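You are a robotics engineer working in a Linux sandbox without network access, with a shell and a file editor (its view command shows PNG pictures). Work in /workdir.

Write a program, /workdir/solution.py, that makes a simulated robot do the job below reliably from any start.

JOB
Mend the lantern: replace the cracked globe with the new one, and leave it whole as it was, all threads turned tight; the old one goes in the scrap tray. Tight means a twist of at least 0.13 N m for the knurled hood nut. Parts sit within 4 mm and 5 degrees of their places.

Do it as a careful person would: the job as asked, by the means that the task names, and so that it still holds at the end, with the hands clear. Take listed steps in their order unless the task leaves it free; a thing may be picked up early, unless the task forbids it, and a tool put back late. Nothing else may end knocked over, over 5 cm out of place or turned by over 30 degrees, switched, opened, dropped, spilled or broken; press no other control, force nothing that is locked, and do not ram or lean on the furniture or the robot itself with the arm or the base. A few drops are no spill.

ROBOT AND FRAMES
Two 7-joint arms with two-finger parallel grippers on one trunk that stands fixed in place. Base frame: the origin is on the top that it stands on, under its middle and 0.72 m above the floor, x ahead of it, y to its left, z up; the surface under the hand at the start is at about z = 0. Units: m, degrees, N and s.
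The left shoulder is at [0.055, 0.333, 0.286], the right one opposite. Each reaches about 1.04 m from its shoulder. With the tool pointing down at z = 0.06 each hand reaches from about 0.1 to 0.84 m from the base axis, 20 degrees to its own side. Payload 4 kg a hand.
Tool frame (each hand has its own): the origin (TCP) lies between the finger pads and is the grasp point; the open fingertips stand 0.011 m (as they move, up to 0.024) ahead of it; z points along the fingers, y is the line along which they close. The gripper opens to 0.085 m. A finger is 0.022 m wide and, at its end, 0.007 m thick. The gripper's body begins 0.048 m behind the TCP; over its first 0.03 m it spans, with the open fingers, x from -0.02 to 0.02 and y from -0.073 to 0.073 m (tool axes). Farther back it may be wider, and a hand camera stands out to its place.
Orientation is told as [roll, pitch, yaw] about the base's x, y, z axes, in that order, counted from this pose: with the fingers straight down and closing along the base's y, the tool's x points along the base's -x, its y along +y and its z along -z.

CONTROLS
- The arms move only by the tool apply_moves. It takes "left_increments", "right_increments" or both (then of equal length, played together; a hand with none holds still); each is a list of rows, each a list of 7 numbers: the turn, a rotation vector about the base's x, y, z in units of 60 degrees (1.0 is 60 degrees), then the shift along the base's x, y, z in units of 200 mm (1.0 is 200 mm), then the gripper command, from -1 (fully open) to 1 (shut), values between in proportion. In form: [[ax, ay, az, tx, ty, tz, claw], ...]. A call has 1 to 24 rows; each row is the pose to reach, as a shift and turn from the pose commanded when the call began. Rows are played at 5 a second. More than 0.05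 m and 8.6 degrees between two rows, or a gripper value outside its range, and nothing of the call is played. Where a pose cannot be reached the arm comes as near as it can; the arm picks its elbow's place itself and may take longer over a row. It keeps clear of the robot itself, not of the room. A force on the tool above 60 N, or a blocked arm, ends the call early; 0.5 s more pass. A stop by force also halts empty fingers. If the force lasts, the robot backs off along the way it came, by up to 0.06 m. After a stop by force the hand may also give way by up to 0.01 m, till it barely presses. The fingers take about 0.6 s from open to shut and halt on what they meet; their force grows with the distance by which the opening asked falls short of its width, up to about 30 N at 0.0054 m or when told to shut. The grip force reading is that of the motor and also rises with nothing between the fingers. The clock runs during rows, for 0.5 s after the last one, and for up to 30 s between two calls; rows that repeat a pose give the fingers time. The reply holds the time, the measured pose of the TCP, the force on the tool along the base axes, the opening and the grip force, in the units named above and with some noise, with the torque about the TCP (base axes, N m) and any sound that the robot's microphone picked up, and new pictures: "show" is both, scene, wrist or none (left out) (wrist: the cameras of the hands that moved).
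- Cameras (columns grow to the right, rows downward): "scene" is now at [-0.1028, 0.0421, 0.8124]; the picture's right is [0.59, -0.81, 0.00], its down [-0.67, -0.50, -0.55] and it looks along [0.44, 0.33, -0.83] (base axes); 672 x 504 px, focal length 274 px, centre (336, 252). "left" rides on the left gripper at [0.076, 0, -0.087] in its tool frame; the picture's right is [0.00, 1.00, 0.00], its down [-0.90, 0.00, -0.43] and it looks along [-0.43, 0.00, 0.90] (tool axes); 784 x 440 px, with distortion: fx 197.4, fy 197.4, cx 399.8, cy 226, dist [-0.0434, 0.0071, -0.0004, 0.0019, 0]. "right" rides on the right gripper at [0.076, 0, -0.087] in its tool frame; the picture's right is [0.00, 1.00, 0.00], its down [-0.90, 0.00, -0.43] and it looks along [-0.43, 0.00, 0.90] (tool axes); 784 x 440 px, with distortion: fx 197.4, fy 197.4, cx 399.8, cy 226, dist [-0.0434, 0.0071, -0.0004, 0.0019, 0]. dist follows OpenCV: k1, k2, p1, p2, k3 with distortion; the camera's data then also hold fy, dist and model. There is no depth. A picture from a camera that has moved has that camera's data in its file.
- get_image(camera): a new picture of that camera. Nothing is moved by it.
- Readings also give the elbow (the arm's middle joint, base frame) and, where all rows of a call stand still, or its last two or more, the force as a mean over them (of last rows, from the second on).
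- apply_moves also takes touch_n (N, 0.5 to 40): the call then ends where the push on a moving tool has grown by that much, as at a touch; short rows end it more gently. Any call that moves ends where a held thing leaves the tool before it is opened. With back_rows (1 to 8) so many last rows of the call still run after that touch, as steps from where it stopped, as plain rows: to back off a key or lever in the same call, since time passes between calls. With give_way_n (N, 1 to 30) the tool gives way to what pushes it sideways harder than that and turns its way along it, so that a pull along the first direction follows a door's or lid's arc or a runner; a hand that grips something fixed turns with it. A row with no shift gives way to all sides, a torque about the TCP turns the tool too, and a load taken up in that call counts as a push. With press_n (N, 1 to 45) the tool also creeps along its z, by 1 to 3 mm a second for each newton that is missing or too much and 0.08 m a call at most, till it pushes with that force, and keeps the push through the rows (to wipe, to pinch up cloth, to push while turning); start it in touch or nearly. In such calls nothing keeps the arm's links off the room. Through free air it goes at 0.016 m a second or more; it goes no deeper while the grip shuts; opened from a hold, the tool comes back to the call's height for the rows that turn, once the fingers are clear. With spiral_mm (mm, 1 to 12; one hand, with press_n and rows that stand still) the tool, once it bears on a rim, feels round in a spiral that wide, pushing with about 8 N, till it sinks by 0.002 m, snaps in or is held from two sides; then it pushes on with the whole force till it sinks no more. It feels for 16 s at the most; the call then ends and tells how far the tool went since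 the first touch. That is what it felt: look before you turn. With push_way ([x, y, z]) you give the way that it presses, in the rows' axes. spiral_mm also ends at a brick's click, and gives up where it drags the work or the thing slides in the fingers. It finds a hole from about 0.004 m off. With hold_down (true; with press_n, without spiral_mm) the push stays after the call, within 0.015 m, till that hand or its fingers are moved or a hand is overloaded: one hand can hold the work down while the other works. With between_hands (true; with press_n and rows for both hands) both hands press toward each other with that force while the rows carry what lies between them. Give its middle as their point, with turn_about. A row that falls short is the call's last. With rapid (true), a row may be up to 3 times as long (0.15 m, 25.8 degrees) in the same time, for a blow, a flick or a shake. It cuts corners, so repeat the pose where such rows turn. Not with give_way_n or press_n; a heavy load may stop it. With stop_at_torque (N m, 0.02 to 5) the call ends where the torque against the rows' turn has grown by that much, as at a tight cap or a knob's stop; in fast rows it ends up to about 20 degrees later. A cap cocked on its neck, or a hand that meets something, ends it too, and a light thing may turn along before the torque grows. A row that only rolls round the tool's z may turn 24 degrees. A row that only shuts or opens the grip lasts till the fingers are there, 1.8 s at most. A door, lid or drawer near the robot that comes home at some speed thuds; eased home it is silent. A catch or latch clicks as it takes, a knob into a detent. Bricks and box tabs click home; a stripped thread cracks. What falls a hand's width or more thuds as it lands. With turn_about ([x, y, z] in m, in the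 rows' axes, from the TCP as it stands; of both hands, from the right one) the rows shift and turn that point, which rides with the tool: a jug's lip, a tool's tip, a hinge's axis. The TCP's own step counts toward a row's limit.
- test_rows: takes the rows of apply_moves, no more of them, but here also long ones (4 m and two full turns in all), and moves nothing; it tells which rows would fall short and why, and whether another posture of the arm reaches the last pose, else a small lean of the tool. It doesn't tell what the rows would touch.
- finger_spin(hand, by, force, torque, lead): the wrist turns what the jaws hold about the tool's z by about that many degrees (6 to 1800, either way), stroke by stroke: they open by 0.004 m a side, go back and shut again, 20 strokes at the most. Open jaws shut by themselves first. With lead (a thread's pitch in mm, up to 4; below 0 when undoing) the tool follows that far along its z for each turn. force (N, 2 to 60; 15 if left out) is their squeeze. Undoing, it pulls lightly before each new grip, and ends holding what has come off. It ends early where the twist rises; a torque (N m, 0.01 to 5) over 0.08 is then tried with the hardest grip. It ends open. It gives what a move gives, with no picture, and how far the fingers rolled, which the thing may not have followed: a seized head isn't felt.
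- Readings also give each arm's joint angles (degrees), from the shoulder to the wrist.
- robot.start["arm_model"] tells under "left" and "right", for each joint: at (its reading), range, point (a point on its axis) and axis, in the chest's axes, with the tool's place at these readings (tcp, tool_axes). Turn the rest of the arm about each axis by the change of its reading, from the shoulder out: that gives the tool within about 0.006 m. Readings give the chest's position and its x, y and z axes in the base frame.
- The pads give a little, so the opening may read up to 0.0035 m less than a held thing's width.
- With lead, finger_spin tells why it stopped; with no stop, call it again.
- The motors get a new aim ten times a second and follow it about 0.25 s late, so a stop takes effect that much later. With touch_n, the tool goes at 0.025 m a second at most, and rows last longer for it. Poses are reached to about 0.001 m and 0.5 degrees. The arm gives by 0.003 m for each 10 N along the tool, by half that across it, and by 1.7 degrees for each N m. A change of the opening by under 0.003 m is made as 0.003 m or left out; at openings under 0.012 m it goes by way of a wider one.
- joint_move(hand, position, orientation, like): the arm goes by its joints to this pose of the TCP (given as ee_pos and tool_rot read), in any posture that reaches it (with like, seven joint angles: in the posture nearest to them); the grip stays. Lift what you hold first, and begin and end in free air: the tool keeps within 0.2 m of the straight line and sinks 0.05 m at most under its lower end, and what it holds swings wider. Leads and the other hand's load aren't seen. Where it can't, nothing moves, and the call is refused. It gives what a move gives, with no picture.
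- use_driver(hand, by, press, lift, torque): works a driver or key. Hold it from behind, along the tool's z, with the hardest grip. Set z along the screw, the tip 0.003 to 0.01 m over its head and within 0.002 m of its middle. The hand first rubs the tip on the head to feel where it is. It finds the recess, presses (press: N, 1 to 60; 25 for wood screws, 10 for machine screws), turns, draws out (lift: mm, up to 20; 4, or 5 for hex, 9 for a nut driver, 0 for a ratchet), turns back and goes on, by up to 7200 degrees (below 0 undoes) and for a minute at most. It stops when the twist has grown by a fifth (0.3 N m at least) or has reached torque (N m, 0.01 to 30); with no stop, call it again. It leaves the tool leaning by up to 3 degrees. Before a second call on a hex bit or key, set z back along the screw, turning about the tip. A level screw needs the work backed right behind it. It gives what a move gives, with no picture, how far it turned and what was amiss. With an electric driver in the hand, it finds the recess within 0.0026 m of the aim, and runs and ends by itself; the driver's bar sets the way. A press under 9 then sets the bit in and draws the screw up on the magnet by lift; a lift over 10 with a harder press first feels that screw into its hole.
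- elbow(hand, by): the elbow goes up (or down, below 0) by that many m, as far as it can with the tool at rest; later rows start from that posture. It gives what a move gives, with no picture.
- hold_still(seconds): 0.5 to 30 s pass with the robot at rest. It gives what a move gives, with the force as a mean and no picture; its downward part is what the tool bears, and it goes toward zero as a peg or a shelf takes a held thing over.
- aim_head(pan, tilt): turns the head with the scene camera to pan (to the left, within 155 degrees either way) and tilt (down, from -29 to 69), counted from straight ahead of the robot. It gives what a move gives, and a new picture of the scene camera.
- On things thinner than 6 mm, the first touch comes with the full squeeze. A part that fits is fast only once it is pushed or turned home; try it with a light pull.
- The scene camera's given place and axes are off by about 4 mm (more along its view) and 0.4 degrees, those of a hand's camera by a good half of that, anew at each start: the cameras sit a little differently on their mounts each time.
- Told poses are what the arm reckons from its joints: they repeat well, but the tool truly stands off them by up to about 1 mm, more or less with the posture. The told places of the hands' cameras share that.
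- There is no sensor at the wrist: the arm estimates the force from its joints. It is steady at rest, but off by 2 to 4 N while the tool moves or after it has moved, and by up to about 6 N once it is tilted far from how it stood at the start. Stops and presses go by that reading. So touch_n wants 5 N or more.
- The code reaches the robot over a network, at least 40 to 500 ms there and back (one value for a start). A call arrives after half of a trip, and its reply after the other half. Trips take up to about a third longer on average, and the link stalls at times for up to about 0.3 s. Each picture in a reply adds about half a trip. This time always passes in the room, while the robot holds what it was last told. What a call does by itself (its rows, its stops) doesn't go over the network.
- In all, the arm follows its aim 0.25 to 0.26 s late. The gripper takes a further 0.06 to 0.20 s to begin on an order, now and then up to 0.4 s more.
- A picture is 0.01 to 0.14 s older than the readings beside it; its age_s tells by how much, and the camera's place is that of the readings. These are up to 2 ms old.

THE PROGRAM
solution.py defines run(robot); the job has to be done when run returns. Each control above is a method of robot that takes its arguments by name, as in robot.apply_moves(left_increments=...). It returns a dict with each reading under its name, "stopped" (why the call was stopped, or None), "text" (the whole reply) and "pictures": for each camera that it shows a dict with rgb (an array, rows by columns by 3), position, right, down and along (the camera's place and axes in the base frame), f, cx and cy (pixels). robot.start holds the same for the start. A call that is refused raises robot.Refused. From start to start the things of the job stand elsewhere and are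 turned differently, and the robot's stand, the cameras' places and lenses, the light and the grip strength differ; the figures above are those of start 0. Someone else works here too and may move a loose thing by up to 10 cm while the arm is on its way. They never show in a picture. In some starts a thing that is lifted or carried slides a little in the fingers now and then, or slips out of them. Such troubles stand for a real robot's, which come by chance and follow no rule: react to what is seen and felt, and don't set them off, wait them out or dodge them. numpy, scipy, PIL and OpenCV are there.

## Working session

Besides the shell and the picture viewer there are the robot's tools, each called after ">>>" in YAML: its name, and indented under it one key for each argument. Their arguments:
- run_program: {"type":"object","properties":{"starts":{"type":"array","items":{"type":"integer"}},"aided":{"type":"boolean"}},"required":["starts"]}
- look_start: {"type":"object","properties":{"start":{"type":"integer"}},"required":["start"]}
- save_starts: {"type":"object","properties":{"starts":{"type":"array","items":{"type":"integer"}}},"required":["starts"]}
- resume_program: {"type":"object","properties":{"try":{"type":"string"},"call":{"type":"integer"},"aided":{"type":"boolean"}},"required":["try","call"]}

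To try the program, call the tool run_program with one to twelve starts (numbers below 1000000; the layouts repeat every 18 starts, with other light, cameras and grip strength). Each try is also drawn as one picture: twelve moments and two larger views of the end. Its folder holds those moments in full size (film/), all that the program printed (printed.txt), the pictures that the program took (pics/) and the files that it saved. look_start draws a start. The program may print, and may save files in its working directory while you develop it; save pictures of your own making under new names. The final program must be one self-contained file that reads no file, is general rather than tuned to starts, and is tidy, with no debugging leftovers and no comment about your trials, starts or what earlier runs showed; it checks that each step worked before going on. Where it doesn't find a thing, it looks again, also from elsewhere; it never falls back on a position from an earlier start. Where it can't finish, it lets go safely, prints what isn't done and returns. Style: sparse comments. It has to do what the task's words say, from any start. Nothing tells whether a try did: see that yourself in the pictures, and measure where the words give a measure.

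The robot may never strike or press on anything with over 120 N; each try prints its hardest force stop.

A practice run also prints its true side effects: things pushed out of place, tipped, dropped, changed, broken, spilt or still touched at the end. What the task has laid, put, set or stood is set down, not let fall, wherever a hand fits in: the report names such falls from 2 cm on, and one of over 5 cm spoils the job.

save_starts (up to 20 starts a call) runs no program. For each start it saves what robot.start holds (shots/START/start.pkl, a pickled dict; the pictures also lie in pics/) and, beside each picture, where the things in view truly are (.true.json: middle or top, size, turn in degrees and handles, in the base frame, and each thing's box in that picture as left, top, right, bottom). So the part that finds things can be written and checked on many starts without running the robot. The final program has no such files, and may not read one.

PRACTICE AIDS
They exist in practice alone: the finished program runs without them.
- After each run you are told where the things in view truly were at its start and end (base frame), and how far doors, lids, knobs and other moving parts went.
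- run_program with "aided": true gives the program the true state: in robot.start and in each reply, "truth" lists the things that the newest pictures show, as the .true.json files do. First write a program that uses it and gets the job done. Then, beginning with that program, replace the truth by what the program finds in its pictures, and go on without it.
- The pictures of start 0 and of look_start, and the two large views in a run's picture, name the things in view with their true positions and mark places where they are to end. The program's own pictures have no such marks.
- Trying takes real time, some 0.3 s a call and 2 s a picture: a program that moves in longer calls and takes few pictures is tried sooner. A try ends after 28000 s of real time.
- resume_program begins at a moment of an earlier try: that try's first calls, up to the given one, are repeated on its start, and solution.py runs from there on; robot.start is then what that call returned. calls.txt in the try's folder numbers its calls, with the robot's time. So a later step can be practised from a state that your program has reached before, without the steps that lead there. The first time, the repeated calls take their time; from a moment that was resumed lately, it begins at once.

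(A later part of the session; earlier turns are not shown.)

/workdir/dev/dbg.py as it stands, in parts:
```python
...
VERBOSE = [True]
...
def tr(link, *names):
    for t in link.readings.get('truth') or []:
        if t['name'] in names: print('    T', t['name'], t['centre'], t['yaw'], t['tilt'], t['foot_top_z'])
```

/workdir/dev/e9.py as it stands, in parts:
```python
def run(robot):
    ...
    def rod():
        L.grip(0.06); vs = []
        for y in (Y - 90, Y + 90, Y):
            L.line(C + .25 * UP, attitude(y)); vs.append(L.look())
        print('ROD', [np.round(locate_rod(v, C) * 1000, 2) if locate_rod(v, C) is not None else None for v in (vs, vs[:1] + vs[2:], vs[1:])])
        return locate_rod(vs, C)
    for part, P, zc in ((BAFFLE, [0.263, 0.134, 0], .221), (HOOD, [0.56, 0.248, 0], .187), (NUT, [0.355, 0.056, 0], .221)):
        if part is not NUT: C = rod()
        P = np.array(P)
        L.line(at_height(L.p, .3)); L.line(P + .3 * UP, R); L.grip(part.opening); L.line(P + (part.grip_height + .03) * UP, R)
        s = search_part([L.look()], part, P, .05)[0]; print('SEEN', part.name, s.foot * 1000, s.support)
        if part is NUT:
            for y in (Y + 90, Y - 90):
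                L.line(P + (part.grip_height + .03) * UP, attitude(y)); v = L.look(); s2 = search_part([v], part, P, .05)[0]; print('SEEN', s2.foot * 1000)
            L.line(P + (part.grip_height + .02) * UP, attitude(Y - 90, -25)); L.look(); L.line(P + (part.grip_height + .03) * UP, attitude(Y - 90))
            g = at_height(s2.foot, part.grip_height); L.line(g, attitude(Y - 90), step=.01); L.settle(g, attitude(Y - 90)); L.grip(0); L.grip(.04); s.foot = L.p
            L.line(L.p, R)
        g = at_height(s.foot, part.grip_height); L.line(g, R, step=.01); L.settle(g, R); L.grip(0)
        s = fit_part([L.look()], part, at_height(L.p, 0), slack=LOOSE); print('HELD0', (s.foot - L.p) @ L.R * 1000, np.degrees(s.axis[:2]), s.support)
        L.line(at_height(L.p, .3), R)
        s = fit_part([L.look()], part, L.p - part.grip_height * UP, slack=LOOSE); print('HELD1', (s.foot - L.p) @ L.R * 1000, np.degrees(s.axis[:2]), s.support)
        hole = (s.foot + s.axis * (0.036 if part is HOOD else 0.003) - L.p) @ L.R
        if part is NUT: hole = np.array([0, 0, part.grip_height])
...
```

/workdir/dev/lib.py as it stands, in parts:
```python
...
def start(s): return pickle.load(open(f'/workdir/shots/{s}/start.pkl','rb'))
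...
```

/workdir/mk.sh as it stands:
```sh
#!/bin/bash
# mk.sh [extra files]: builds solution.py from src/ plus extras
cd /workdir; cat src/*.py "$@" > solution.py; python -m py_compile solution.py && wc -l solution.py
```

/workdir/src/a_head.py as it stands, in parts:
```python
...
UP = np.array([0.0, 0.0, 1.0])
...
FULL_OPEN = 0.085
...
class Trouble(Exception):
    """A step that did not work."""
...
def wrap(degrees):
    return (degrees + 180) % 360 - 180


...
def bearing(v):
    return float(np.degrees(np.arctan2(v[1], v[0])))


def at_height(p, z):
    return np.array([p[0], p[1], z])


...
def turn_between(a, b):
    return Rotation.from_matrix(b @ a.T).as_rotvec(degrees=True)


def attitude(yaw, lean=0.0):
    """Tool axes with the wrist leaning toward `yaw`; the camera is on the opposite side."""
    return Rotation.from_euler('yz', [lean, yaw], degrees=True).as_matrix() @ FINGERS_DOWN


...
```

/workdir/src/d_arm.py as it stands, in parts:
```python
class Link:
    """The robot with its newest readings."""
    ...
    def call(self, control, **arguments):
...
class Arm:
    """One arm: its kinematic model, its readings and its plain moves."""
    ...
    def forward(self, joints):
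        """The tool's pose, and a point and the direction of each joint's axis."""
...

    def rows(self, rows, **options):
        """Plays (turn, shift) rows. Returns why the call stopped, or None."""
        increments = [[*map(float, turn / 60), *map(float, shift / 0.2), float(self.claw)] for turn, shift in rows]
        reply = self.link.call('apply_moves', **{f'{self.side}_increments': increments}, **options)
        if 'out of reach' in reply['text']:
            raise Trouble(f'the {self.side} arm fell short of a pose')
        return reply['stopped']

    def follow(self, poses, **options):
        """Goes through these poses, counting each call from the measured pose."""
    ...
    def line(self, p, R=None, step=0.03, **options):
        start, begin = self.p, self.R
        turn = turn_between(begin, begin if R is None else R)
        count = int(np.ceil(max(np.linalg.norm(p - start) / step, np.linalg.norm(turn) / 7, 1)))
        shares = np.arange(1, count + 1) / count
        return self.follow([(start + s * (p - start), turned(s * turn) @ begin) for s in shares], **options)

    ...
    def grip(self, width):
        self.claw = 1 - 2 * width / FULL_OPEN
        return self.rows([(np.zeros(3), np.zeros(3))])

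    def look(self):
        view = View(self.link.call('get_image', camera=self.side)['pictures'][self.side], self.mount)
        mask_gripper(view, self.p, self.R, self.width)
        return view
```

View /tmp/a.png

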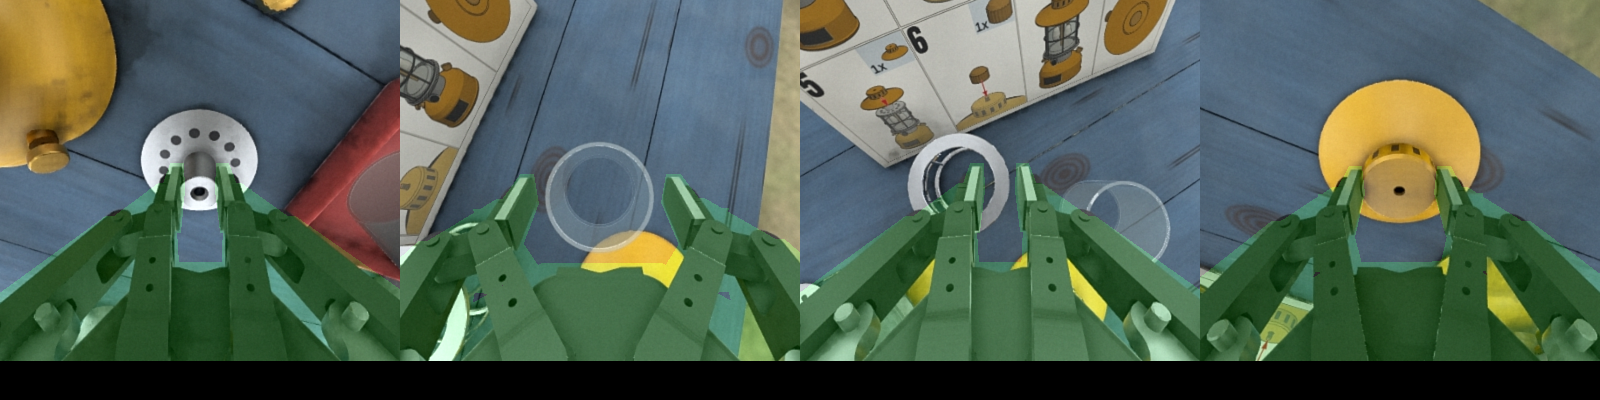

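```bash
cd /workdir && python - <<'E'
s=open('src/d_arm.py').read()
s=s.replace('''    def rows(self, rows''','''    def solve(self, p, R):
        """The elbow-up joint angles for a pose, or None."""
        azimuth = bearing(p - 0.31 * R[:, 2] - self.base)
        roll = wrap(azimuth + 90 - bearing(-R[:, 1]))
        joints = np.array([azimuth * self.hinges[0, 2], 20, 0, 100, 0, 60, roll])
        free = [0, 1, 3, 4, 5, 6]
        for _ in range(30):
            q, B, points, hinges = self.forward(joints)
            miss = np.r_[(p - q) / 0.3, np.radians(turn_between(B, R))]
            if np.abs(miss).max() < 1e-4:
                joints = wrap(joints)
                return joints if joints[3] > 0 and joints[5] > 0 else None
            J = np.c_[np.cross(hinges, q - points) / 0.3, hinges][free]
            step = np.degrees(np.linalg.solve(J @ J.T + 1e-4 * np.eye(6), J @ miss))
            joints[free] += step * min(1, 25 / np.abs(step).max())
        return None

    def sweep(self, begin, end, step):
        """The tool's poses on the straight way between two sets of joint angles."""
        fine = [self.forward(joints)[:2] for joints in np.linspace(begin, end, 41)]
        strides = [max(np.linalg.norm(q - p) / step, np.linalg.norm(turn_between(R, B)) / 7.5, 1e-6)
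                   for (p, R), (q, B) in zip(fine, fine[1:])]
        along = np.r_[0, np.cumsum(strides)]
        shares = np.interp(np.linspace(0, along[-1], int(along[-1]) + 2)[1:], along, np.linspace(0, 1, 41))
        return [self.forward(begin + s * (end - begin))[:2] for s in shares]

    def swing(self, p, R, step=0.035):
        """Goes to a pose by the joints' way, which cannot run into their ends."""
        begin, end = self.solve(self.p, self.R), self.solve(p, R)
        if begin is None or end is None:
            raise Trouble(f'the {self.side} arm cannot reach a pose')
        return self.follow(self.sweep(begin, end, step))

    def rows(self, rows''')
open('src/d_arm.py','w').write(s)
s=open('dev/e9.py').read()
s=s.replace("L.line(C + .25 * UP, attitude(y))","L.swing(C + .25 * UP, attitude(y))").replace("L.line(P + (part.grip_height + .03) * UP, attitude(y))","L.swing(P + (part.grip_height + .03) * UP, attitude(y))")
s=s.replace("for y in (Y + 90, Y - 90):","for y in (Y + 60, Y - 90):").replace("attitude(Y - 90, -25)","attitude(Y - 90, -15)")
open('dev/e9.py','w').write(s)
E
cat > dev/t3.py <<'E'
exec(open('dev/lib.py').read())
import time
class RB: start=start(4)
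for side in ('left','right'):
    A=Arm(Link(RB),side); t=time.time()
    for p,R in (([.3821,.2125,.2496],attitude(70)),([.4204,.2135,.303],attitude(-75,35)),([.262,.134,.0416],attitude(160)),([.1,.19,.065],attitude(100,-35))):
        print(side,A.solve(np.array(p),R))
    print(time.time()-t)
E
python dev/t3.py; ./mk.sh dev/dbg.py dev/e9.py
```

```text
left [ 19.82   8.56   0.   108.46   0.    62.97  90.18]
left [  35.18   28.34    0.     80.12   21.84   99.11 -142.03]
left [ 43.89  28.63   0.   136.68  -0.01  14.69 -23.88]
left [ 77.11  36.44   0.   130.18   2.22  48.36   0.9 ]
0.005101680755615234
right [  59.2    48.77    0.     41.97   -0.     89.26 -169.2 ]
right [ 42.35  35.56   0.    67.66 -34.65  63.66  74.77]
right [ 66.35  44.68   0.    93.41  -0.    41.92 -86.35]
right [  78.33   37.78    0.    124.75 -141.1    19.71  -19.19]
0.00586390495300293
512 solution.py
```

>>> resume_program:
  try: "009_start4"
  call: 174
  aided: true

```text
start 4: the program ran to its end; ended at 602 s after 106 calls; force stops 0; side effects: sl nut is still touched; picture: runs/013_start4/film.png
truly, at the start (base frame, m): globe middle [0.581, 0.36, 0.039], turned 144.0 degrees; globe guard middle [0.382, 0.212, 0.132], turned 45.0 degrees; lantern hood middle [0.382, 0.212, 0.195], turned 45.0 degrees; knurled hood nut middle [0.382, 0.212, 0.221], turned 45.0 degrees; cracked globe middle [0.382, 0.212, 0.129], turned 45.0 degrees; scrap top [0.184, -0.014, 0.004], turned 45.0 degrees; storm lantern middle [0.38, 0.21, 0.11], turned 45.0 degrees; lantern leaflet middle [0.407, 0.552, 0.133], turned 39.0 degrees; scrap tray middle [0.184, -0.014, 0.015], turned 45.0 degrees
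truly, at the end (base frame, m): globe middle [0.383, 0.212, 0.129], turned -171.0 degrees; globe guard middle [0.382, 0.213, 0.132], turned 45.0 degrees; lantern hood middle [0.383, 0.212, 0.195], turned 46.0 degrees; knurled hood nut middle [0.383, 0.212, 0.227], turned -89.0 degrees; cracked globe middle [0.185, -0.014, 0.043], turned 20.0 degrees; scrap top [0.184, -0.014, 0.004], turned 45.0 degrees; storm lantern middle [0.381, 0.21, 0.11], turned 45.0 degrees; lantern leaflet middle [0.407, 0.552, 0.133], turned 39.0 degrees; scrap tray middle [0.184, -0.014, 0.015], turned 45.0 degrees
573] apply l p=[354.2,54.3,25.9] r=[0.2,0.2,70.1] F=[-1.1,-1.8,-0.3] Tz=-0.08 w=44.8 q=[23,42,-28,114,36,32,34]
#88 [575] apply l p=[354.1,54.3,25.7] r=[0.2,0.2,70.0] F=[-1.4,-1.7,-0.3] Tz=-0.09 w=23.2 q=[23,42,-28,114,36,32,34]
#89 [576] apply l p=[354.1,54.3,25.7] r=[0.2,0.2,70.0] F=[-1.0,-1.6,-0.3] Tz=-0.08 w=40.3 q=[23,42,-28,114,36,32,34]
#90 [580] apply l p=[354.4,54.8,25.6] r=[0.3,-0.3,160.4] F=[-0.3,-2.2,0.3] Tz=-0.06 w=40.3 q=[39,39,-5,114,6,27,-28]
#91 [581] apply l p=[354.2,53.9,25.3] r=[0.0,0.1,159.7] F=[-0.8,-1.7,0.5] Tz=0.1 w=40.3 q=[40,39,-4,115,6,27,-29]
#92 [582] apply l p=[354.4,54.8,25.4] r=[-0.4,-0.1,159.7] F=[-0.3,-2.0,0.9] Tz=-0.08 w=40.3 q=[40,39,-4,114,6,27,-29]
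#93 [583] apply l p=[353.4,53.7,25.4] r=[0.0,0.1,160.3] F=[1.3,-2.2,1.3] Tz=-0.1 w=40.3 q=[40,39,-4,115,6,27,-29]
#94 [584] apply l p=[354.1,55.0,25.3] r=[0.0,0.1,160.2] F=[0.7,-1.8,1.9] Tz=-0.08 w=40.3 q=[40,39,-4,115,6,27,-29]
#95 [586] apply l p=[354.7,53.6,25.3] r=[0.0,0.2,159.7] F=[0.5,-0.8,1.6] Tz=0.0 w=40.3 q=[40,39,-4,115,6,27,-29]
#96 [587] apply l p=[353.2,54.6,26.4] r=[0.3,-0.3,160.3] F=[0.7,-1.4,1.3] Tz=-0.13 w=40.3 q=[39,38,-5,115,6,27,-28]
#97 [588] apply l p=[353.2,54.6,26.2] r=[0.2,-0.3,160.2] F=[0.8,-1.5,1.5] Tz=-0.15 w=22.9 q=[39,38,-5,115,6,27,-28]
HELD0 [ 1.78 -0.37 30.  ] [1.14 0.84] 0.8918918918918919
#99 [592] apply l p=[353.4,54.3,300.4] r=[0.0,-0.1,159.7] F=[0.4,0.0,-0.7] Tz=0.02 w=22.9 q=[37,14,-8,92,2,75,-25]
HELD1 [ 2.95 -0.29 29.04] [-0.67  0.56] 0.8333333333333334
#101 [595] apply l p=[381.5,212.7,299.8] r=[-0.1,-0.1,160.2] F=[0.3,-2.1,0.0] Tz=-0.12 w=22.9 q=[20,6,0,102,0,72,0]
#102 [597] apply l p=[382.4,212.1,253.9] r=[0.0,0.4,160.1] F=[0.1,-1.2,1.5] Tz=0.0 w=22.9 q=[20,8,0,108,0,63,0]
#103 [598] apply l p=[381.5,212.1,249.9] r=[0.2,-0.1,160.1] F=[-0.7,-1.9,2.3] Tz=0.06 w=22.9 q=[19,9,0,108,0,63,0]
    T heat baffle [0.382, 0.212, 0.191] 47.0 0 [0.173, 0.209]
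    T lantern hood [0.382, 0.213, 0.195] 46.0 0 [0.177, 0.213]
    T knurled hood nut [0.383, 0.212, 0.232] -89.0 0 [0.223, 0.24]
    T storm lantern [0.38, 0.21, 0.11] 45.0 0 [0.0, 0.221]
#105 [601] apply l p=[381.7,211.7,245.1] r=[0.0,-0.1,159.8] F=[-0.7,-2.1,2.6] Tz=-0.03 w=22.9 q=[19,9,-1,109,0,62,0] stopped in row 4 (left hand): TOUCH
    T heat baffle [0.383, 0.212, 0.191] 47.0 0 [0.173, 0.209]
    T lantern hood [0.383, 0.212, 0.195] 46.0 0 [0.177, 0.213]
    T knurled hood nut [0.383, 0.212, 0.227] -89.0 0 [0.219, 0.235]
    T storm lantern [0.381, 0.21, 0.11] 45.0 0 [0.0, 0.221]
```

```bash
cd /workdir && head -118 runs/013_start4/printed.txt | sed 's/apply l //; s/Tz=[-0-9.]* //; s/ q=.*\]//' | cut -c1-150
```

```text
#1 [417] hold_ l p=[420.4,213.5,303.0] r=[-0.2,35.2,-75.2] F=[1.0,-0.5,4.5] w=24.8
#2 [424] joint l p=[383.2,212.7,330.4] r=[0.0,-0.1,160.1] F=[0.5,-1.4,1.4] w=24.8
#3 [426] p=[382.9,212.8,330.1] r=[0.0,-0.1,160.1] F=[0.3,-1.7,1.8] w=60.8
#4 [430] p=[382.6,212.6,249.9] r=[0.0,0.0,69.9] F=[-0.1,-1.3,3.0] w=60.8
#6 [435] p=[382.1,212.4,249.7] r=[0.0,0.1,-146.0] F=[-0.5,-1.2,2.2] w=60.8
#7 [438] p=[383.1,211.7,250.5] r=[0.1,0.1,-110.2] F=[-1.6,-0.5,1.1] w=60.8
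#9 [442] p=[382.9,211.9,250.2] r=[-0.2,0.1,160.2] F=[0.3,-2.2,0.1] w=60.8
ROD [array([381.87, 212.65,   0.  ]), array([382.  , 212.61,   0.  ]), array([381.72, 212.69,   0.  ])]
#11 [445] p=[382.9,211.3,299.8] r=[-0.1,0.1,160.3] F=[0.5,-1.8,1.5] w=60.8
#12 [447] p=[261.6,134.6,299.2] r=[-0.2,-0.1,159.8] F=[0.8,-2.0,1.2] w=60.8
#13 [448] p=[262.4,134.8,299.2] r=[0.0,-0.3,159.9] F=[1.0,-2.0,1.2] w=47.5
#14 [451] p=[263.1,133.4,71.1] r=[0.1,0.0,160.0] F=[0.2,-3.0,2.6] w=47.5
SEEN heat baffle [263.36 133.77  -0.06] 0.905829596412556
#16 [454] p=[263.3,133.8,42.4] r=[0.0,0.1,160.0] F=[0.6,-1.0,2.2] w=47.5
#17 [455] p=[263.3,133.6,41.0] r=[0.1,0.1,160.0] F=[-0.1,-1.3,1.7] w=47.5
#18 [457] p=[263.3,133.7,41.1] r=[0.1,0.1,160.0] F=[0.0,-1.1,1.8] w=23.9
HELD0 [-0.37 -0.36 41.41] [-0.27  0.11] 0.8655913978494624
#20 [461] p=[263.0,133.4,301.0] r=[-0.3,-0.1,160.0] F=[-0.1,-2.0,0.3] w=23.9
HELD1 [-0.82 -0.85 41.82] [-0.13 -0.37] 0.8663101604278075
#22 [464] p=[382.2,211.1,300.0] r=[0.2,0.1,159.9] F=[-1.2,-0.4,0.4] w=23.9
#23 [466] p=[383.2,212.3,270.6] r=[-0.2,-0.1,159.9] F=[-1.0,-2.2,1.3] w=23.9
#24 [467] p=[382.7,211.7,265.6] r=[0.1,0.0,159.9] F=[-0.2,-2.0,1.1] w=23.9
#25 [469] p=[382.5,211.9,265.1] r=[0.3,0.1,160.0] F=[-0.5,-2.3,1.0] w=23.9
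#26 [470] p=[382.5,211.7,265.9] r=[-0.2,-0.2,160.5] F=[-0.3,-1.9,0.3] w=23.9
    T heat baffle [0.382, 0.212, 0.243] 47.0 0 [0.224, 0.261]
    T lantern hood [0.56, 0.248, 0.018] 46.0 0 [0.0, 0.036]
    T knurled hood nut [0.355, 0.056, 0.008] -97.0 0 [0.0, 0.017]
    T storm lantern [0.38, 0.21, 0.11] 45.0 0 [0.0, 0.221]
#28 [476] p=[382.2,211.5,214.2] r=[-0.1,-0.1,159.9] F=[-0.3,-1.2,2.5] w=23.9 stopped in row 20 (left hand): TOUCH
    T heat baffle [0.382, 0.212, 0.191] 47.0 0 [0.173, 0.209]
    T lantern hood [0.56, 0.248, 0.018] 46.0 0 [0.0, 0.036]
    T knurled hood nut [0.355, 0.056, 0.008] -97.0 0 [0.0, 0.017]
    T storm lantern [0.38, 0.21, 0.11] 45.0 0 [0.0, 0.221]
#30 [478] p=[382.3,211.5,214.2] r=[-0.1,-0.1,159.9] F=[-0.2,-1.2,1.8] w=48.4
#31 [479] p=[381.4,212.9,255.0] r=[-0.1,0.1,159.9] F=[-0.7,-1.2,1.0] w=48.4
SEATED [381.84 211.76 172.41] [-0.17 -0.19] 0.6709401709401709
    T heat baffle [0.382, 0.212, 0.191] 47.0 0 [0.173, 0.209]
    T lantern hood [0.56, 0.248, 0.018] 46.0 0 [0.0, 0.036]
    T knurled hood nut [0.355, 0.056, 0.008] -97.0 0 [0.0, 0.017]
    T storm lantern [0.38, 0.21, 0.11] 45.0 0 [0.0, 0.221]
#33 [482] p=[381.4,212.9,254.7] r=[-0.1,0.0,159.9] F=[-0.9,-1.1,0.9] w=60.5
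#34 [485] p=[381.7,212.2,250.6] r=[0.0,0.0,69.8] F=[0.5,-0.5,0.7] w=60.5
#36 [491] p=[382.4,212.9,249.9] r=[0.4,0.3,-145.8] F=[-1.6,-2.1,1.0] w=60.5
#37 [493] p=[382.1,212.6,249.9] r=[-0.2,-0.1,-109.9] F=[-1.7,-1.1,0.9] w=60.5
#39 [497] p=[382.0,212.8,249.4] r=[0.0,-0.1,159.9] F=[-1.3,-0.4,0.3] w=60.5
ROD [array([381.73, 212.25,   0.  ]), array([381.92, 212.18,   0.  ]), array([381.53, 212.33,   0.  ])]
#41 [500] p=[381.5,212.9,300.6] r=[0.1,0.0,160.0] F=[-1.1,-0.7,-0.1] w=60.5
#42 [502] p=[560.0,248.3,300.1] r=[0.2,-0.2,160.1] F=[-1.3,-1.6,1.3] w=60.5
#43 [504] p=[560.1,248.1,300.2] r=[0.1,0.0,160.0] F=[-1.3,-1.4,1.3] w=72.4
#44 [506] p=[559.6,247.9,74.0] r=[-0.1,0.1,160.0] F=[-0.3,-0.6,1.9] w=72.4
SEEN hood [560.06 247.58   0.15] 0.9595375722543352
#46 [509] p=[560.2,247.3,43.9] r=[-0.1,0.1,160.0] F=[-1.0,-1.7,2.0] w=72.4
#47 [510] p=[560.6,248.2,45.5] r=[0.1,-0.2,160.0] F=[-0.8,-3.0,1.7] w=72.4
#48 [511] p=[559.3,246.8,44.6] r=[-0.2,0.1,160.0] F=[-0.3,-2.3,2.1] w=72.4
#49 [513] p=[560.3,248.4,43.8] r=[-0.1,0.1,160.1] F=[-1.1,-2.8,1.8] w=72.4
#50 [514] p=[560.9,247.4,44.8] r=[0.1,-0.3,160.1] F=[-0.9,-2.5,1.0] w=72.4
#51 [515] p=[559.4,246.9,44.8] r=[-0.1,0.1,159.5] F=[-0.3,-1.2,1.1] w=72.4
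#52 [517] p=[559.7,247.2,44.9] r=[-0.2,0.1,159.6] F=[0.0,-1.0,1.6] w=51.7
HELD0 [ 0.09  0.04 44.8 ] [0.12 0.09] 1.0
#54 [521] p=[559.5,247.5,300.0] r=[0.0,-0.1,160.0] F=[-0.1,-2.0,1.9] w=51.7
HELD1 [ 0.32 -0.04 44.82] [0.54 0.16] 1.0
#56 [524] p=[381.0,211.4,299.7] r=[-0.1,0.0,160.0] F=[1.9,-1.9,1.1] w=51.7
#57 [525] p=[381.1,213.2,273.3] r=[0.4,0.1,160.0] F=[-0.6,-0.4,0.2] w=51.7
#58 [527] p=[380.8,212.0,234.2] r=[0.0,-0.2,160.0] F=[-0.7,-2.3,1.4] w=51.7
#59 [528] p=[382.0,212.0,235.2] r=[-0.3,0.3,160.0] F=[-0.3,-2.4,0.3] w=51.7
#60 [529] p=[380.8,211.8,234.7] r=[0.0,-0.2,160.1] F=[-0.1,-2.0,0.3] w=51.7
#61 [530] p=[380.8,212.4,233.5] r=[0.4,0.0,160.0] F=[-0.1,-2.5,0.9] w=51.7
#62 [532] p=[381.4,212.3,234.9] r=[-0.3,0.3,160.0] F=[0.1,-1.7,0.6] w=51.7
    T heat baffle [0.382, 0.212, 0.191] 47.0 0 [0.173, 0.209]
    T lantern hood [0.382, 0.213, 0.208] 46.0 0 [0.19, 0.226]
    T knurled hood nut [0.355, 0.056, 0.008] -97.0 0 [0.0, 0.017]
    T storm lantern [0.38, 0.21, 0.11] 45.0 0 [0.0, 0.221]
#64 [535] p=[381.3,212.4,222.0] r=[0.0,-0.2,160.0] F=[1.3,-2.3,2.5] w=51.7 stopped in row 7 (left hand): TOUCH
    T heat baffle [0.382, 0.212, 0.191] 47.0 0 [0.173, 0.209]
    T lantern hood [0.382, 0.213, 0.195] 46.0 0 [0.177, 0.213]
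    T knurled hood nut [0.355, 0.056, 0.008] -97.0 0 [0.0, 0.017]
    T storm lantern [0.38, 0.21, 0.11] 45.0 0 [0.0, 0.221]
#66 [538] p=[381.3,212.4,221.9] r=[0.0,-0.2,160.0] F=[1.4,-2.2,2.2] w=72.0
#67 [539] p=[381.3,212.6,255.6] r=[0.0,-0.1,160.0] F=[-0.2,-1.9,0.0] w=71.6
SEATED [381.92 212.36 178.07] [ 0.35 -0.06] 0.8045977011494253
    T heat baffle [0.382, 0.212, 0.191] 47.0 0 [0.173, 0.209]
    T lantern hood [0.382, 0.213, 0.195] 46.0 0 [0.177, 0.213]
    T knurled hood nut [0.355, 0.056, 0.008] -97.0 0 [0.0, 0.017]
    T storm lantern [0.38, 0.21, 0.11] 45.0 0 [0.0, 0.221]
#69 [541] p=[381.4,212.2,299.7] r=[0.0,0.1,160.0] F=[0.1,-0.4,0.3] w=72.0
#70 [543] p=[354.4,55.7,299.0] r=[-0.2,-0.1,160.0] F=[-0.5,-0.2,1.9] w=72.0
#71 [545] p=[355.0,56.4,299.4] r=[-0.1,0.0,160.0] F=[-0.2,-0.2,2.1] w=44.8
#72 [548] p=[355.2,55.7,55.4] r=[-0.1,-0.1,160.0] F=[1.3,-0.9,2.4] w=44.8
SEEN hood nut [357.26  55.3   -0.4 ] 1.0
#74 [552] p=[355.2,55.7,56.1] r=[0.3,0.0,-139.8] F=[0.4,-0.5,1.4] w=44.8
SEEN [356.78  57.67  -0.47]
#76 [558] p=[354.7,55.9,55.7] r=[-0.2,0.2,76.7] F=[-0.6,-1.3,1.5] w=44.8
#77 [559] p=[355.7,56.5,55.6] r=[-0.1,-0.2,70.2] F=[-2.2,-1.4,2.2] w=44.8
SEEN [354.01  54.02  -0.39]
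#79 [562] p=[354.3,55.8,45.8] r=[0.0,-14.8,69.9] F=[-0.2,-2.1,3.2] w=44.8
#81 [565] p=[354.5,55.7,53.5] r=[0.5,-0.2,70.0] F=[-0.6,-1.1,0.7] w=44.8
#82 [567] p=[354.5,54.1,27.1] r=[-0.2,0.0,70.0] F=[-1.0,-1.8,0.1] w=44.8
#83 [568] p=[354.7,54.2,24.7] r=[-0.1,-0.1,70.0] F=[-1.1,-1.7,0.0] w=44.8
#84 [569] p=[353.4,53.9,26.1] r=[-0.2,0.0,70.0] F=[-0.9,-2.4,-0.6] w=44.8
#85 [571] p=[354.6,53.9,25.0] r=[0.3,0.2,70.0] F=[-1.6,-2.1,0.9] w=44.8
#86 [572] p=[353.4,53.8,26.0] r=[-0.2,-0.1,70.0] F=[-1.5,-1.5,0.0] w=44.8
#87 [573] p=[354.2,54.3,25.9] r=[0.2,0.2,70.1] F=[-1.1,-1.8,-0.3] w=44.8
#88 [575] p=[354.1,54.3,25.7] r=[0.2,0.2,70.0] F=[-1.4,-1.7,-0.3] w=23.2
#89 [576] p=[354.1,54.3,25.7] r=[0.2,0.2,70.0] F=[-1.0,-1.6,-0.3] w=40.3
#90 [580] p=[354.4,54.8,25.6] r=[0.3,-0.3,160.4] F=[-0.3,-2.2,0.3] w=40.3
#91 [581] p=[354.2,53.9,25.3] r=[0.0,0.1,159.7] F=[-0.8,-1.7,0.5] w=40.3
#92 [582] p=[354.4,54.8,25.4] r=[-0.4,-0.1,159.7] F=[-0.3,-2.0,0.9] w=40.3
#93 [583] p=[353.4,53.7,25.4] r=[0.0,0.1,160.3] F=[1.3,-2.2,1.3] w=40.3
#94 [584] p=[354.1,55.0,25.3] r=[0.0,0.1,160.2] F=[0.7,-1.8,1.9] w=40.3
#95 [586] p=[354.7,53.6,25.3] r=[0.0,0.2,159.7] F=[0.5,-0.8,1.6] w=40.3
#96 [587] p=[353.2,54.6,26.4] r=[0.3,-0.3,160.3] F=[0.7,-1.4,1.3] w=40.3
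#97 [588] p=[353.2,54.6,26.2] r=[0.2,-0.3,160.2] F=[0.8,-1.5,1.5] w=22.9
HELD0 [ 1.78 -0.37 30.  ] [1.14 0.84] 0.8918918918918919
#99 [592] p=[353.4,54.3,300.4] r=[0.0,-0.1,159.7] F=[0.4,0.0,-0.7] w=22.9
HELD1 [ 2.95 -0.29 29.04] [-0.67  0.56] 0.8333333333333334
#101 [595] p=[381.5,212.7,299.8] r=[-0.1,-0.1,160.2] F=[0.3,-2.1,0.0] w=22.9
#102 [597] p=[382.4,212.1,253.9] r=[0.0,0.4,160.1] F=[0.1,-1.2,1.5] w=22.9
#103 [598] p=[381.5,212.1,249.9] r=[0.2,-0.1,160.1] F=[-0.7,-1.9,2.3] w=22.9
```

```bash
cd /workdir && head -2 runs/013_start4/calls.txt | cut -c1-200; tail -3 runs/013_start4/calls.txt | cut -c1-200
cat > dev/e10.py <<'E'
def run(robot):
    link = Link(robot); link.call('hold_still', seconds=0.5)
    L = Arm(link, 'left'); L.mount = np.array([-.00038,-.00075,-.0077,.08,.17,.04]); L.claw = 1
    G = ('knurled hood nut', 'storm lantern')
    C = np.array([0.3819, 0.2122, 0]); Y = 160; Z = np.zeros(3)
    cmd = [L.p, L.R]
    def go(p, R, n, hold=0, **kw):
        d, t = p - cmd[0], turn_between(cmd[1], R)
        rows = [(t * k / n, d * k / n) for k in range(1, n + 1)]
        st = L.rows(rows + rows[-1:] * hold, **kw); cmd[:] = (L.p, L.R) if st else (p, R)
        return st
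    def err(): return np.r_[(L.p - cmd[0]) * 1000, turn_between(cmd[1], L.R)].round(1)
    VERBOSE[0] = False
    go(C + .262 * UP, attitude(Y), 5)
    for k, (d, n) in enumerate([((.03, .02, .02), 2), ((0, 0, 0), 2), ((0, 0, .03), 2), ((0, 0, 0), 10), ((-.02, .03, .02), 2), ((0, 0, 0), 12)]):
        go(C + .262 * UP + d, attitude(Y), n); print('move', d, n, err())
        for j in range(2):
            go(cmd[0], cmd[1], 1); print('    hold', err())
        go(cmd[0], cmd[1], 8); print('    hold8', err())
    for d in (.0003, .0003, -.0003, -.0003, -.0003, .001):
        go(cmd[0] + [d, d, 0], cmd[1], 1); print('tiny', d, err())
    VERBOSE[0] = True
    R = attitude(Y + 135); go(C + .256 * UP, R, 18, 3); print(err())
    go(C + .238 * UP, R, 9, touch_n=5); print(link.readings['text'][:300]); L.look(); tr(link, *G)
    L.rows([(np.array([0, 0, -11.25 * k]), Z) for k in range(1, 25)], press_n=5); L.look(); tr(link, *G)
    link.call('hold_still', seconds=1)
    for k in range(3):
        L.rows([(Z, .001 * UP)] * 3); L.look(); tr(link, *G)
    L.rows([(Z, -.003 * UP)] * 3); L.look(); tr(link, *G)
E
./mk.sh dev/dbg.py dev/e10.py
```

```text
1 7.7 s joint_move
2 16.2 s joint_move
278 598.5 s get_image
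279 600.6 s apply_moves
280 601.1 s get_image
505 solution.py
```

>>> resume_program:
  try: "013_start4"
  call: 280
  aided: true

```text
start 4: the program ran to its end; ended at 683 s after 46 calls; force stops 0; side effects: sl nut is still touched; picture: runs/014_start4/film.png
truly, at the start (base frame, m): globe middle [0.581, 0.36, 0.039], turned 144.0 degrees; globe guard middle [0.382, 0.212, 0.132], turned 45.0 degrees; lantern hood middle [0.382, 0.212, 0.195], turned 45.0 degrees; knurled hood nut middle [0.382, 0.212, 0.221], turned 45.0 degrees; cracked globe middle [0.382, 0.212, 0.129], turned 45.0 degrees; scrap top [0.184, -0.014, 0.004], turned 45.0 degrees; storm lantern middle [0.38, 0.21, 0.11], turned 45.0 degrees; lantern leaflet middle [0.407, 0.552, 0.133], turned 39.0 degrees; scrap tray middle [0.184, -0.014, 0.015], turned 45.0 degrees
truly, at the end (base frame, m): globe middle [0.383, 0.213, 0.129], turned -172.0 degrees; globe guard middle [0.382, 0.214, 0.132], turned 44.0 degrees; lantern hood middle [0.382, 0.213, 0.195], turned 46.0 degrees; knurled hood nut middle [0.382, 0.213, 0.226], turned 138.0 degrees; cracked globe middle [0.185, -0.014, 0.043], turned 20.0 degrees; scrap top [0.184, -0.014, 0.004], turned 45.0 degrees; storm lantern middle [0.38, 0.211, 0.11], turned 45.0 degrees; lantern leaflet middle [0.407, 0.552, 0.133], turned 39.0 degrees; scrap tray middle [0.184, -0.014, 0.015], turned 45.0 degrees
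0.1  0.8 -0.1  0.   0.1 -0.2]
    hold [-0.1  1.1  0.1  0.   0.1 -0.1]
    hold [-0.1  1.1  0.   0.   0.1 -0.1]
    hold8 [-0.1  1.1  0.   0.   0.1 -0.1]
tiny 0.0003 [-0.4  0.8  0.   0.   0.1 -0.1]
tiny 0.0003 [-0.7  0.5  0.   0.   0.1 -0.1]
tiny -0.0003 [-0.4  0.8  0.   0.   0.1 -0.1]
tiny -0.0003 [-0.1  1.1  0.   0.   0.1 -0.1]
tiny -0.0003 [ 0.2  1.4  0.   0.   0.1 -0.1]
tiny 0.001 [-0.8  0.4  0.   0.   0.1 -0.1]
#33 [659] apply l p=[381.4,212.4,256.3] r=[-0.2,0.0,-65.1] F=[-0.2,-2.1,0.3] Tz=-0.07 w=22.9 q=[30,8,11,108,-2,64,-132]
[-0.5  0.2  0.3 -0.1  0.2 -0.1]
#34 [662] apply l p=[381.6,213.1,245.1] r=[-0.2,0.1,-65.1] F=[1.3,-1.0,2.3] Tz=-0.09 w=22.9 q=[29,9,11,109,-2,62,-132] stopped in row 7 (left hand): TOUCH
time: 661.9
left_ee_pos: [0.3816, 0.2131, 0.2451]
left_tool_rot: [-0.2, 0.1, -65.1]
left_force: [1.3, -1.0, 2.3]
left_torque: [0.1, 0.07, -0.09]
left_grip_width: 0.0229
left_gripper_force: 37.6
left_joint angles: [29.4, 8.7, 11.2, 109.3, -2.0, 62.4, -132.2]
left_elbow: [0.119, 0.3029, 0.702]
right_e
    T knurled hood nut [0.382, 0.213, 0.227] 47.0 0 [0.219, 0.235]
    T storm lantern [0.38, 0.211, 0.11] 45.0 0 [0.0, 0.221]
#36 [670] apply l p=[381.1,212.6,244.5] r=[-0.3,0.2,24.8] F=[0.1,-3.6,4.6] Tz=-0.13 w=22.9 q=[1,10,-21,109,4,62,131]
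    T knurled hood nut [0.382, 0.213, 0.226] 137.0 0 [0.218, 0.235]
    T storm lantern [0.38, 0.211, 0.11] 45.0 0 [0.0, 0.221]
#38 [673] hold_ l p=[381.1,212.6,244.4] r=[-0.3,0.2,24.7] F=[0.0,-3.7,4.7] Tz=-0.13 w=22.9 q=[1,10,-21,109,4,62,131]
#39 [675] apply l p=[381.1,212.6,244.5] r=[-0.2,0.2,24.9] F=[0.2,-3.4,2.0] Tz=-0.16 w=22.9 q=[1,10,-21,109,4,62,131]
    T knurled hood nut [0.382, 0.213, 0.226] 138.0 0 [0.218, 0.235]
    T storm lantern [0.38, 0.211, 0.11] 45.0 0 [0.0, 0.221]
#41 [677] apply l p=[381.1,212.6,244.5] r=[-0.2,0.2,24.9] F=[0.4,-3.1,-1.1] Tz=-0.16 w=22.9 q=[1,10,-21,109,4,62,131]
    T knurled hood nut [0.382, 0.213, 0.226] 138.0 0 [0.218, 0.235]
    T storm lantern [0.38, 0.211, 0.11] 45.0 0 [0.0, 0.221]
#43 [679] apply l p=[381.1,212.6,244.5] r=[-0.2,0.2,24.9] F=[0.4,-3.4,-4.4] Tz=-0.15 w=22.9 q=[1,10,-21,109,4,62,131]
    T knurled hood nut [0.382, 0.213, 0.226] 138.0 0 [0.218, 0.235]
    T storm lantern [0.38, 0.211, 0.11] 45.0 0 [0.0, 0.221]
#45 [682] apply l p=[381.1,212.5,244.5] r=[-0.2,0.2,24.9] F=[-0.8,-2.4,4.3] Tz=-0.14 w=22.9 q=[1,10,-21,109,4,62,131]
    T knurled hood nut [0.382, 0.213, 0.226] 138.0 0 [0.218, 0.235]
    T storm lantern [0.38, 0.211, 0.11] 45.0 0 [0.0, 0.221]
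```

```bash
cd /workdir && head -26 runs/014_start4/printed.txt | cut -c1-100; tail -2 runs/014_start4/calls.txt; grep -n "commanded" -r runs/00[2-9]*/printed.txt | head -2 | cut -c1-400
```

```text
#1 [603] hold_ l p=[381.7,211.6,245.1] r=[0.0,-0.1,159.8] F=[-0.9,-2.0,2.5] Tz=-0.03 w=22.9 q=[19,9,
move (0.03, 0.02, 0.02) 2 [-0.5  0.4 -0.2  0.1  0.2 -0.1]
    hold [-0.6  0.3 -0.   0.   0.1 -0.1]
    hold [-0.6  0.3 -0.   0.   0.1 -0.1]
    hold8 [-0.6  0.3 -0.   0.   0.1 -0.1]
move (0, 0, 0) 2 [-0.3  0.2 -0.5  0.   0.1 -0.2]
    hold [ 0.1  0.6 -0.5  0.   0.1 -0.1]
    hold [ 0.1  0.6 -0.4  0.   0.1 -0.1]
    hold8 [ 0.1  0.6 -0.4  0.   0.1 -0.1]
move (0, 0, 0.03) 2 [-0.7  0.8  0.2  0.   0.1 -0.1]
    hold [-0.6  0.7 -0.2  0.   0.1 -0.1]
    hold [-0.6  0.7 -0.2  0.   0.1 -0.1]
    hold8 [-0.6  0.7 -0.2  0.   0.1 -0.1]
move (0, 0, 0) 10 [-0.2  0.5  0.   0.   0.1 -0.1]
    hold [-0.1  0.5  0.2  0.   0.1 -0.1]
    hold [-0.1  0.5  0.2  0.   0.1 -0.1]
    hold8 [-0.1  0.5  0.2  0.   0.1 -0.1]
move (-0.02, 0.03, 0.02) 2 [-0.6  0.7  0.2 -0.1  0.1 -0.1]
    hold [-0.5  0.7 -0.   0.   0.1 -0.1]
    hold [-0.5  0.7 -0.   0.   0.1 -0.1]
    hold8 [-0.5  0.7 -0.   0.   0.1 -0.1]
move (0, 0, 0) 12 [ 0.1  0.8 -0.1  0.   0.1 -0.2]
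    hold [-0.1  1.1  0.1  0.   0.1 -0.1]
    hold [-0.1  1.1  0.   0.   0.1 -0.1]
    hold8 [-0.1  1.1  0.   0.   0.1 -0.1]
tiny 0.0003 [-0.4  0.8  0.   0.   0.1 -0.1]
325 681.9 s apply_moves
326 682.3 s get_image
runs/003_start0/printed.txt:3:[9.9] move l p=[0.3115, 0.4528, 0.0106] r=[0.0, -0.1, -89.7] F=[1.6, 0.0, 1.6] T=[-0.13, -0.03, -0.19] w=0.0853 gf=0.3 q=[-30.8, 34.9, -5.9, 137.7, 23.6, 8.2, -87.6] stop=stopped in row 16 (left hand): the force on the tool changed by as much as was asked; the commanded pose now lies on the row's line, as far along as the tool got
runs/003_start0/printed.txt:4:      ["stopped in row 16 (left hand): the force on the tool changed by as much as was asked; the commanded pose now lies on the row's line, as far along as the tool got"]
```

```bash
cd /workdir
cat > dev/e11.py <<'E'
def run(robot):
    link = Link(robot); link.call('hold_still', seconds=0.5)
    L = Arm(link, 'left'); L.mount = np.array([-.00038,-.00075,-.0077,.08,.17,.04]); L.claw = 1
    G = ('knurled hood nut', 'storm lantern', 'lantern hood'); Z = np.zeros(3)
    L.grip(.04)
    for k in range(2):
        L.rows([(np.array([0, 0, 11.25 * k]), Z) for k in range(1, 25)]); L.grip(0)
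        L.rows([(np.array([0, 0, -11.25 * k]), -UP * .00075 * k / 24) for k in range(1, 25)], stop_at_torque=0.12); L.grip(.04)
    L.look(); tr(link, *G)
    L.rows([(np.array([0, 0, 11.25 * k]), Z) for k in range(1, 19)])
    for k in range(3):
        r = link.call('finger_spin', hand='left', by=1800, force=25, lead=1.0, torque=0.2); print({k: v for k, v in r.items() if not k.startswith(('left', 'right', 'chest', 'text', 'truth', 'head'))})
        L.claw = 1 - 2 * L.width / FULL_OPEN
        L.look(); tr(link, *G)
        if r['stopped']: break
    L.grip(.04); L.swing(L.p, attitude(160 + 60)); L.grip(0)
    for k in range(8):
        L.rows([(np.array([0, 0, -0.5]), Z)] * 2)
    L.look(); tr(link, *G)
    L.grip(.04); L.look(); tr(link, *G)
E
./mk.sh dev/dbg.py dev/e11.py
```

```text
496 solution.py
```

>>> resume_program:
  try: "014_start4"
  call: 326
  aided: true

```text
start 4: the program crashed; ended at 701 s after 7 calls; force stops 0; side effects: none; picture: runs/015_start4/film.png
truly, at the start (base frame, m): globe middle [0.581, 0.36, 0.039], turned 144.0 degrees; globe guard middle [0.382, 0.212, 0.132], turned 45.0 degrees; lantern hood middle [0.382, 0.212, 0.195], turned 45.0 degrees; knurled hood nut middle [0.382, 0.212, 0.221], turned 45.0 degrees; cracked globe middle [0.382, 0.212, 0.129], turned 45.0 degrees; scrap top [0.184, -0.014, 0.004], turned 45.0 degrees; storm lantern middle [0.38, 0.21, 0.11], turned 45.0 degrees; lantern leaflet middle [0.407, 0.552, 0.133], turned 39.0 degrees; scrap tray middle [0.184, -0.014, 0.015], turned 45.0 degrees
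truly, at the end (base frame, m): globe middle [0.383, 0.213, 0.129], turned -172.0 degrees; globe guard middle [0.382, 0.214, 0.132], turned 44.0 degrees; lantern hood middle [0.382, 0.213, 0.195], turned 46.0 degrees; knurled hood nut middle [0.382, 0.213, 0.226], turned 113.0 degrees; cracked globe middle [0.185, -0.014, 0.043], turned 20.0 degrees; scrap top [0.184, -0.014, 0.004], turned 45.0 degrees; storm lantern middle [0.38, 0.211, 0.11], turned 45.0 degrees; lantern leaflet middle [0.407, 0.552, 0.133], turned 39.0 degrees; scrap tray middle [0.184, -0.014, 0.015], turned 45.0 degrees
#1 [684] hold_ l p=[381.2,212.2,244.3] r=[-0.2,0.2,24.9] F=[-1.1,-2.5,4.3] Tz=-0.16 w=22.9 q=[1,10,-21,109,4,62,131]
#2 [686] apply l p=[381.1,212.7,243.0] r=[-0.2,0.2,24.9] F=[0.5,-2.2,1.9] Tz=-0.18 w=40.3 q=[1,10,-21,109,4,62,131]
#3 [692] apply l p=[381.6,213.2,242.8] r=[-0.1,0.1,-64.8] F=[0.5,1.2,2.0] Tz=-0.06 w=40.3 q=[28,9,10,110,-2,62,-133]
#4 [693] apply l p=[381.6,213.2,242.8] r=[-0.1,0.1,-64.9] F=[0.0,1.2,2.4] Tz=-0.05 w=22.9 q=[28,9,10,110,-2,62,-133]
#5 [695] apply l p=[381.8,213.3,242.7] r=[-0.1,0.1,-89.6] F=[-1.3,-0.8,1.5] Tz=-0.02 w=22.9 q=[26,9,7,110,-1,62,-109] stopped in row 4 (left hand): the torque grew by the amount asked
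#6 [696] apply l p=[381.8,213.3,242.7] r=[-0.1,0.1,-89.6] F=[-1.1,-0.6,1.5] Tz=-0.02 w=40.3 q=[26,9,7,110,-1,62,-109]
#7 [701] apply l p=[380.9,214.8,242.4] r=[-0.1,0.1,56.5] F=[1.4,-2.8,1.5] Tz=0.1 w=40.3 q=[66,72,130,111,-55,118,-176] left hand out of reach, approached as far as the arm can: row 14 (row 14: joint 6, 7 at its end (1 is at the shoulder); short by 0.002 m and 12.0 degrees)
Traceback (most recent call last):
  File "solution.py", line 483, in run
    L.rows([(np.array([0, 0, 11.25 * k]), Z) for k in range(1, 25)]); L.grip(0)
    ~~~~~~^^^^^^^^^^^^^^^^^^^^^^^^^^^^^^^^^^^^^^^^^^^^^^^^^^^^^^^^^^
  File "solution.py", line 416, in rows
    raise Trouble(f'the {self.side} arm fell short of a pose')
<run_path>.Trouble: the left arm fell short of a pose
```

```bash
cd /workdir
cat > dev/e11.py <<'E'
def run(robot):
    link = Link(robot); link.call('hold_still', seconds=0.5)
    L = Arm(link, 'left'); L.mount = np.array([-.00038,-.00075,-.0077,.08,.17,.04]); L.claw = 1
    G = ('knurled hood nut', 'storm lantern'); Z = np.zeros(3)
    L.grip(.04)
    for k in range(6):
        L.swing(at_height(L.p, .2415), attitude(160 + 70))
        r = link.call('finger_spin', hand='left', by=1800, force=25, lead=1.0, torque=0.2); print({k: v for k, v in r.items() if not k.startswith(('left', 'right', 'chest', 'text', 'truth', 'head'))})
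        L.claw = 1 - 2 * L.width / FULL_OPEN
        L.look(); tr(link, *G)
        if k >= 2 and r['stopped']: break
E
./mk.sh dev/dbg.py dev/e11.py
```

```text
487 solution.py
```

>>> resume_program:
  try: "014_start4"
  call: 326
  aided: true

```text
start 4: the program ran to its end; ended at 861 s after 14 calls; force stops 0; side effects: none; picture: runs/016_start4/film.png
truly, at the start (base frame, m): globe middle [0.581, 0.36, 0.039], turned 144.0 degrees; globe guard middle [0.382, 0.212, 0.132], turned 45.0 degrees; lantern hood middle [0.382, 0.212, 0.195], turned 45.0 degrees; knurled hood nut middle [0.382, 0.212, 0.221], turned 45.0 degrees; cracked globe middle [0.382, 0.212, 0.129], turned 45.0 degrees; scrap top [0.184, -0.014, 0.004], turned 45.0 degrees; storm lantern middle [0.38, 0.21, 0.11], turned 45.0 degrees; lantern leaflet middle [0.407, 0.552, 0.133], turned 39.0 degrees; scrap tray middle [0.184, -0.014, 0.015], turned 45.0 degrees
truly, at the end (base frame, m): globe middle [0.383, 0.213, 0.129], turned -172.0 degrees; globe guard middle [0.382, 0.214, 0.132], turned 44.0 degrees; lantern hood middle [0.383, 0.214, 0.195], turned 46.0 degrees; knurled hood nut middle [0.382, 0.213, 0.221], turned 24.0 degrees; cracked globe middle [0.185, -0.014, 0.043], turned 20.0 degrees; scrap top [0.184, -0.014, 0.004], turned 45.0 degrees; storm lantern middle [0.38, 0.211, 0.11], turned 45.0 degrees; lantern leaflet middle [0.407, 0.552, 0.133], turned 39.0 degrees; scrap tray middle [0.184, -0.014, 0.015], turned 45.0 degrees
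#1 [684] hold_ l p=[381.2,212.3,244.5] r=[-0.2,0.2,24.9] F=[-1.1,-2.5,4.3] Tz=-0.16 w=22.9 q=[1,10,-21,109,4,62,131]
#2 [686] apply l p=[381.1,212.5,243.0] r=[-0.2,0.2,24.9] F=[0.5,-2.2,1.9] Tz=-0.18 w=40.3 q=[1,10,-21,109,4,62,131]
#3 [691] apply l p=[381.1,213.1,241.8] r=[0.2,-0.5,171.6] F=[0.0,-3.2,0.6] Tz=-0.09 w=40.3 q=[16,9,-4,109,0,62,-12]
#4 [693] apply l p=[381.9,212.2,241.3] r=[0.2,0.2,-130.2] F=[-0.6,-0.3,1.5] Tz=-0.12 w=40.3 q=[22,9,2,110,0,61,-69]
#5 [757] finge l p=[382.5,212.9,237.8] r=[-0.3,-0.3,-0.6] F=[-0.5,-1.5,1.4] Tz=0.01 w=35.6 q=[-6,11,-30,109,6,61,154] fingers rolled: 950.0 strokes: 6
{'stopped': None, 'time': 757.1, 'fingers rolled': 950.0, 'strokes': 6, 'pictures': {}}
    T knurled hood nut [0.382, 0.213, 0.224] -94.0 0 [0.216, 0.232]
    T storm lantern [0.38, 0.211, 0.11] 45.0 0 [0.0, 0.221]
#7 [763] apply l p=[382.9,212.2,240.4] r=[0.1,0.2,148.3] F=[-0.6,-1.6,2.1] Tz=0.05 w=35.6 q=[11,10,-10,109,2,61,10]
#8 [766] apply l p=[382.5,213.2,241.7] r=[0.3,0.1,-130.2] F=[0.9,-2.3,1.2] Tz=-0.06 w=35.6 q=[19,9,0,110,0,61,-70]
#9 [840] finge l p=[381.6,212.5,240.2] r=[0.3,-0.6,51.6] F=[0.7,-2.9,1.2] Tz=-0.08 w=35.6 q=[-28,19,-62,108,19,64,88] fingers rolled: 944.0 strokes: 7 stopped: the twist at the wrist rose to the torque asked for
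{'stopped': 'the twist at the wrist rose to the torque asked for', 'time': 840.4, 'fingers rolled': 944.0, 'strokes': 7, 'pictures': {}}
    T knurled hood nut [0.382, 0.213, 0.221] 29.0 0 [0.213, 0.229]
    T storm lantern [0.38, 0.211, 0.11] 45.0 0 [0.0, 0.221]
#11 [846] apply l p=[381.3,212.1,241.8] r=[-0.1,-0.1,-159.4] F=[0.6,-0.9,2.8] Tz=-0.01 w=35.6 q=[-4,11,-28,109,6,62,-47]
#12 [848] apply l p=[381.9,212.7,241.3] r=[0.1,0.3,-130.4] F=[2.2,-3.2,1.9] Tz=-0.08 w=35.6 q=[0,10,-24,109,5,61,-75]
#13 [860] finge l p=[382.0,212.9,241.0] r=[0.0,0.2,-133.2] F=[0.2,-2.1,1.8] Tz=-0.08 w=34.4 q=[0,10,-24,109,5,61,-72] fingers rolled: 1.0 strokes: 2 stopped: the twist at the wrist rose to the torque asked for
{'stopped': 'the twist at the wrist rose to the torque asked for', 'time': 859.9, 'fingers rolled': 1.0, 'strokes': 2, 'pictures': {}}
    T knurled hood nut [0.382, 0.213, 0.221] 24.0 0 [0.213, 0.229]
    T storm lantern [0.38, 0.211, 0.11] 45.0 0 [0.0, 0.221]
```

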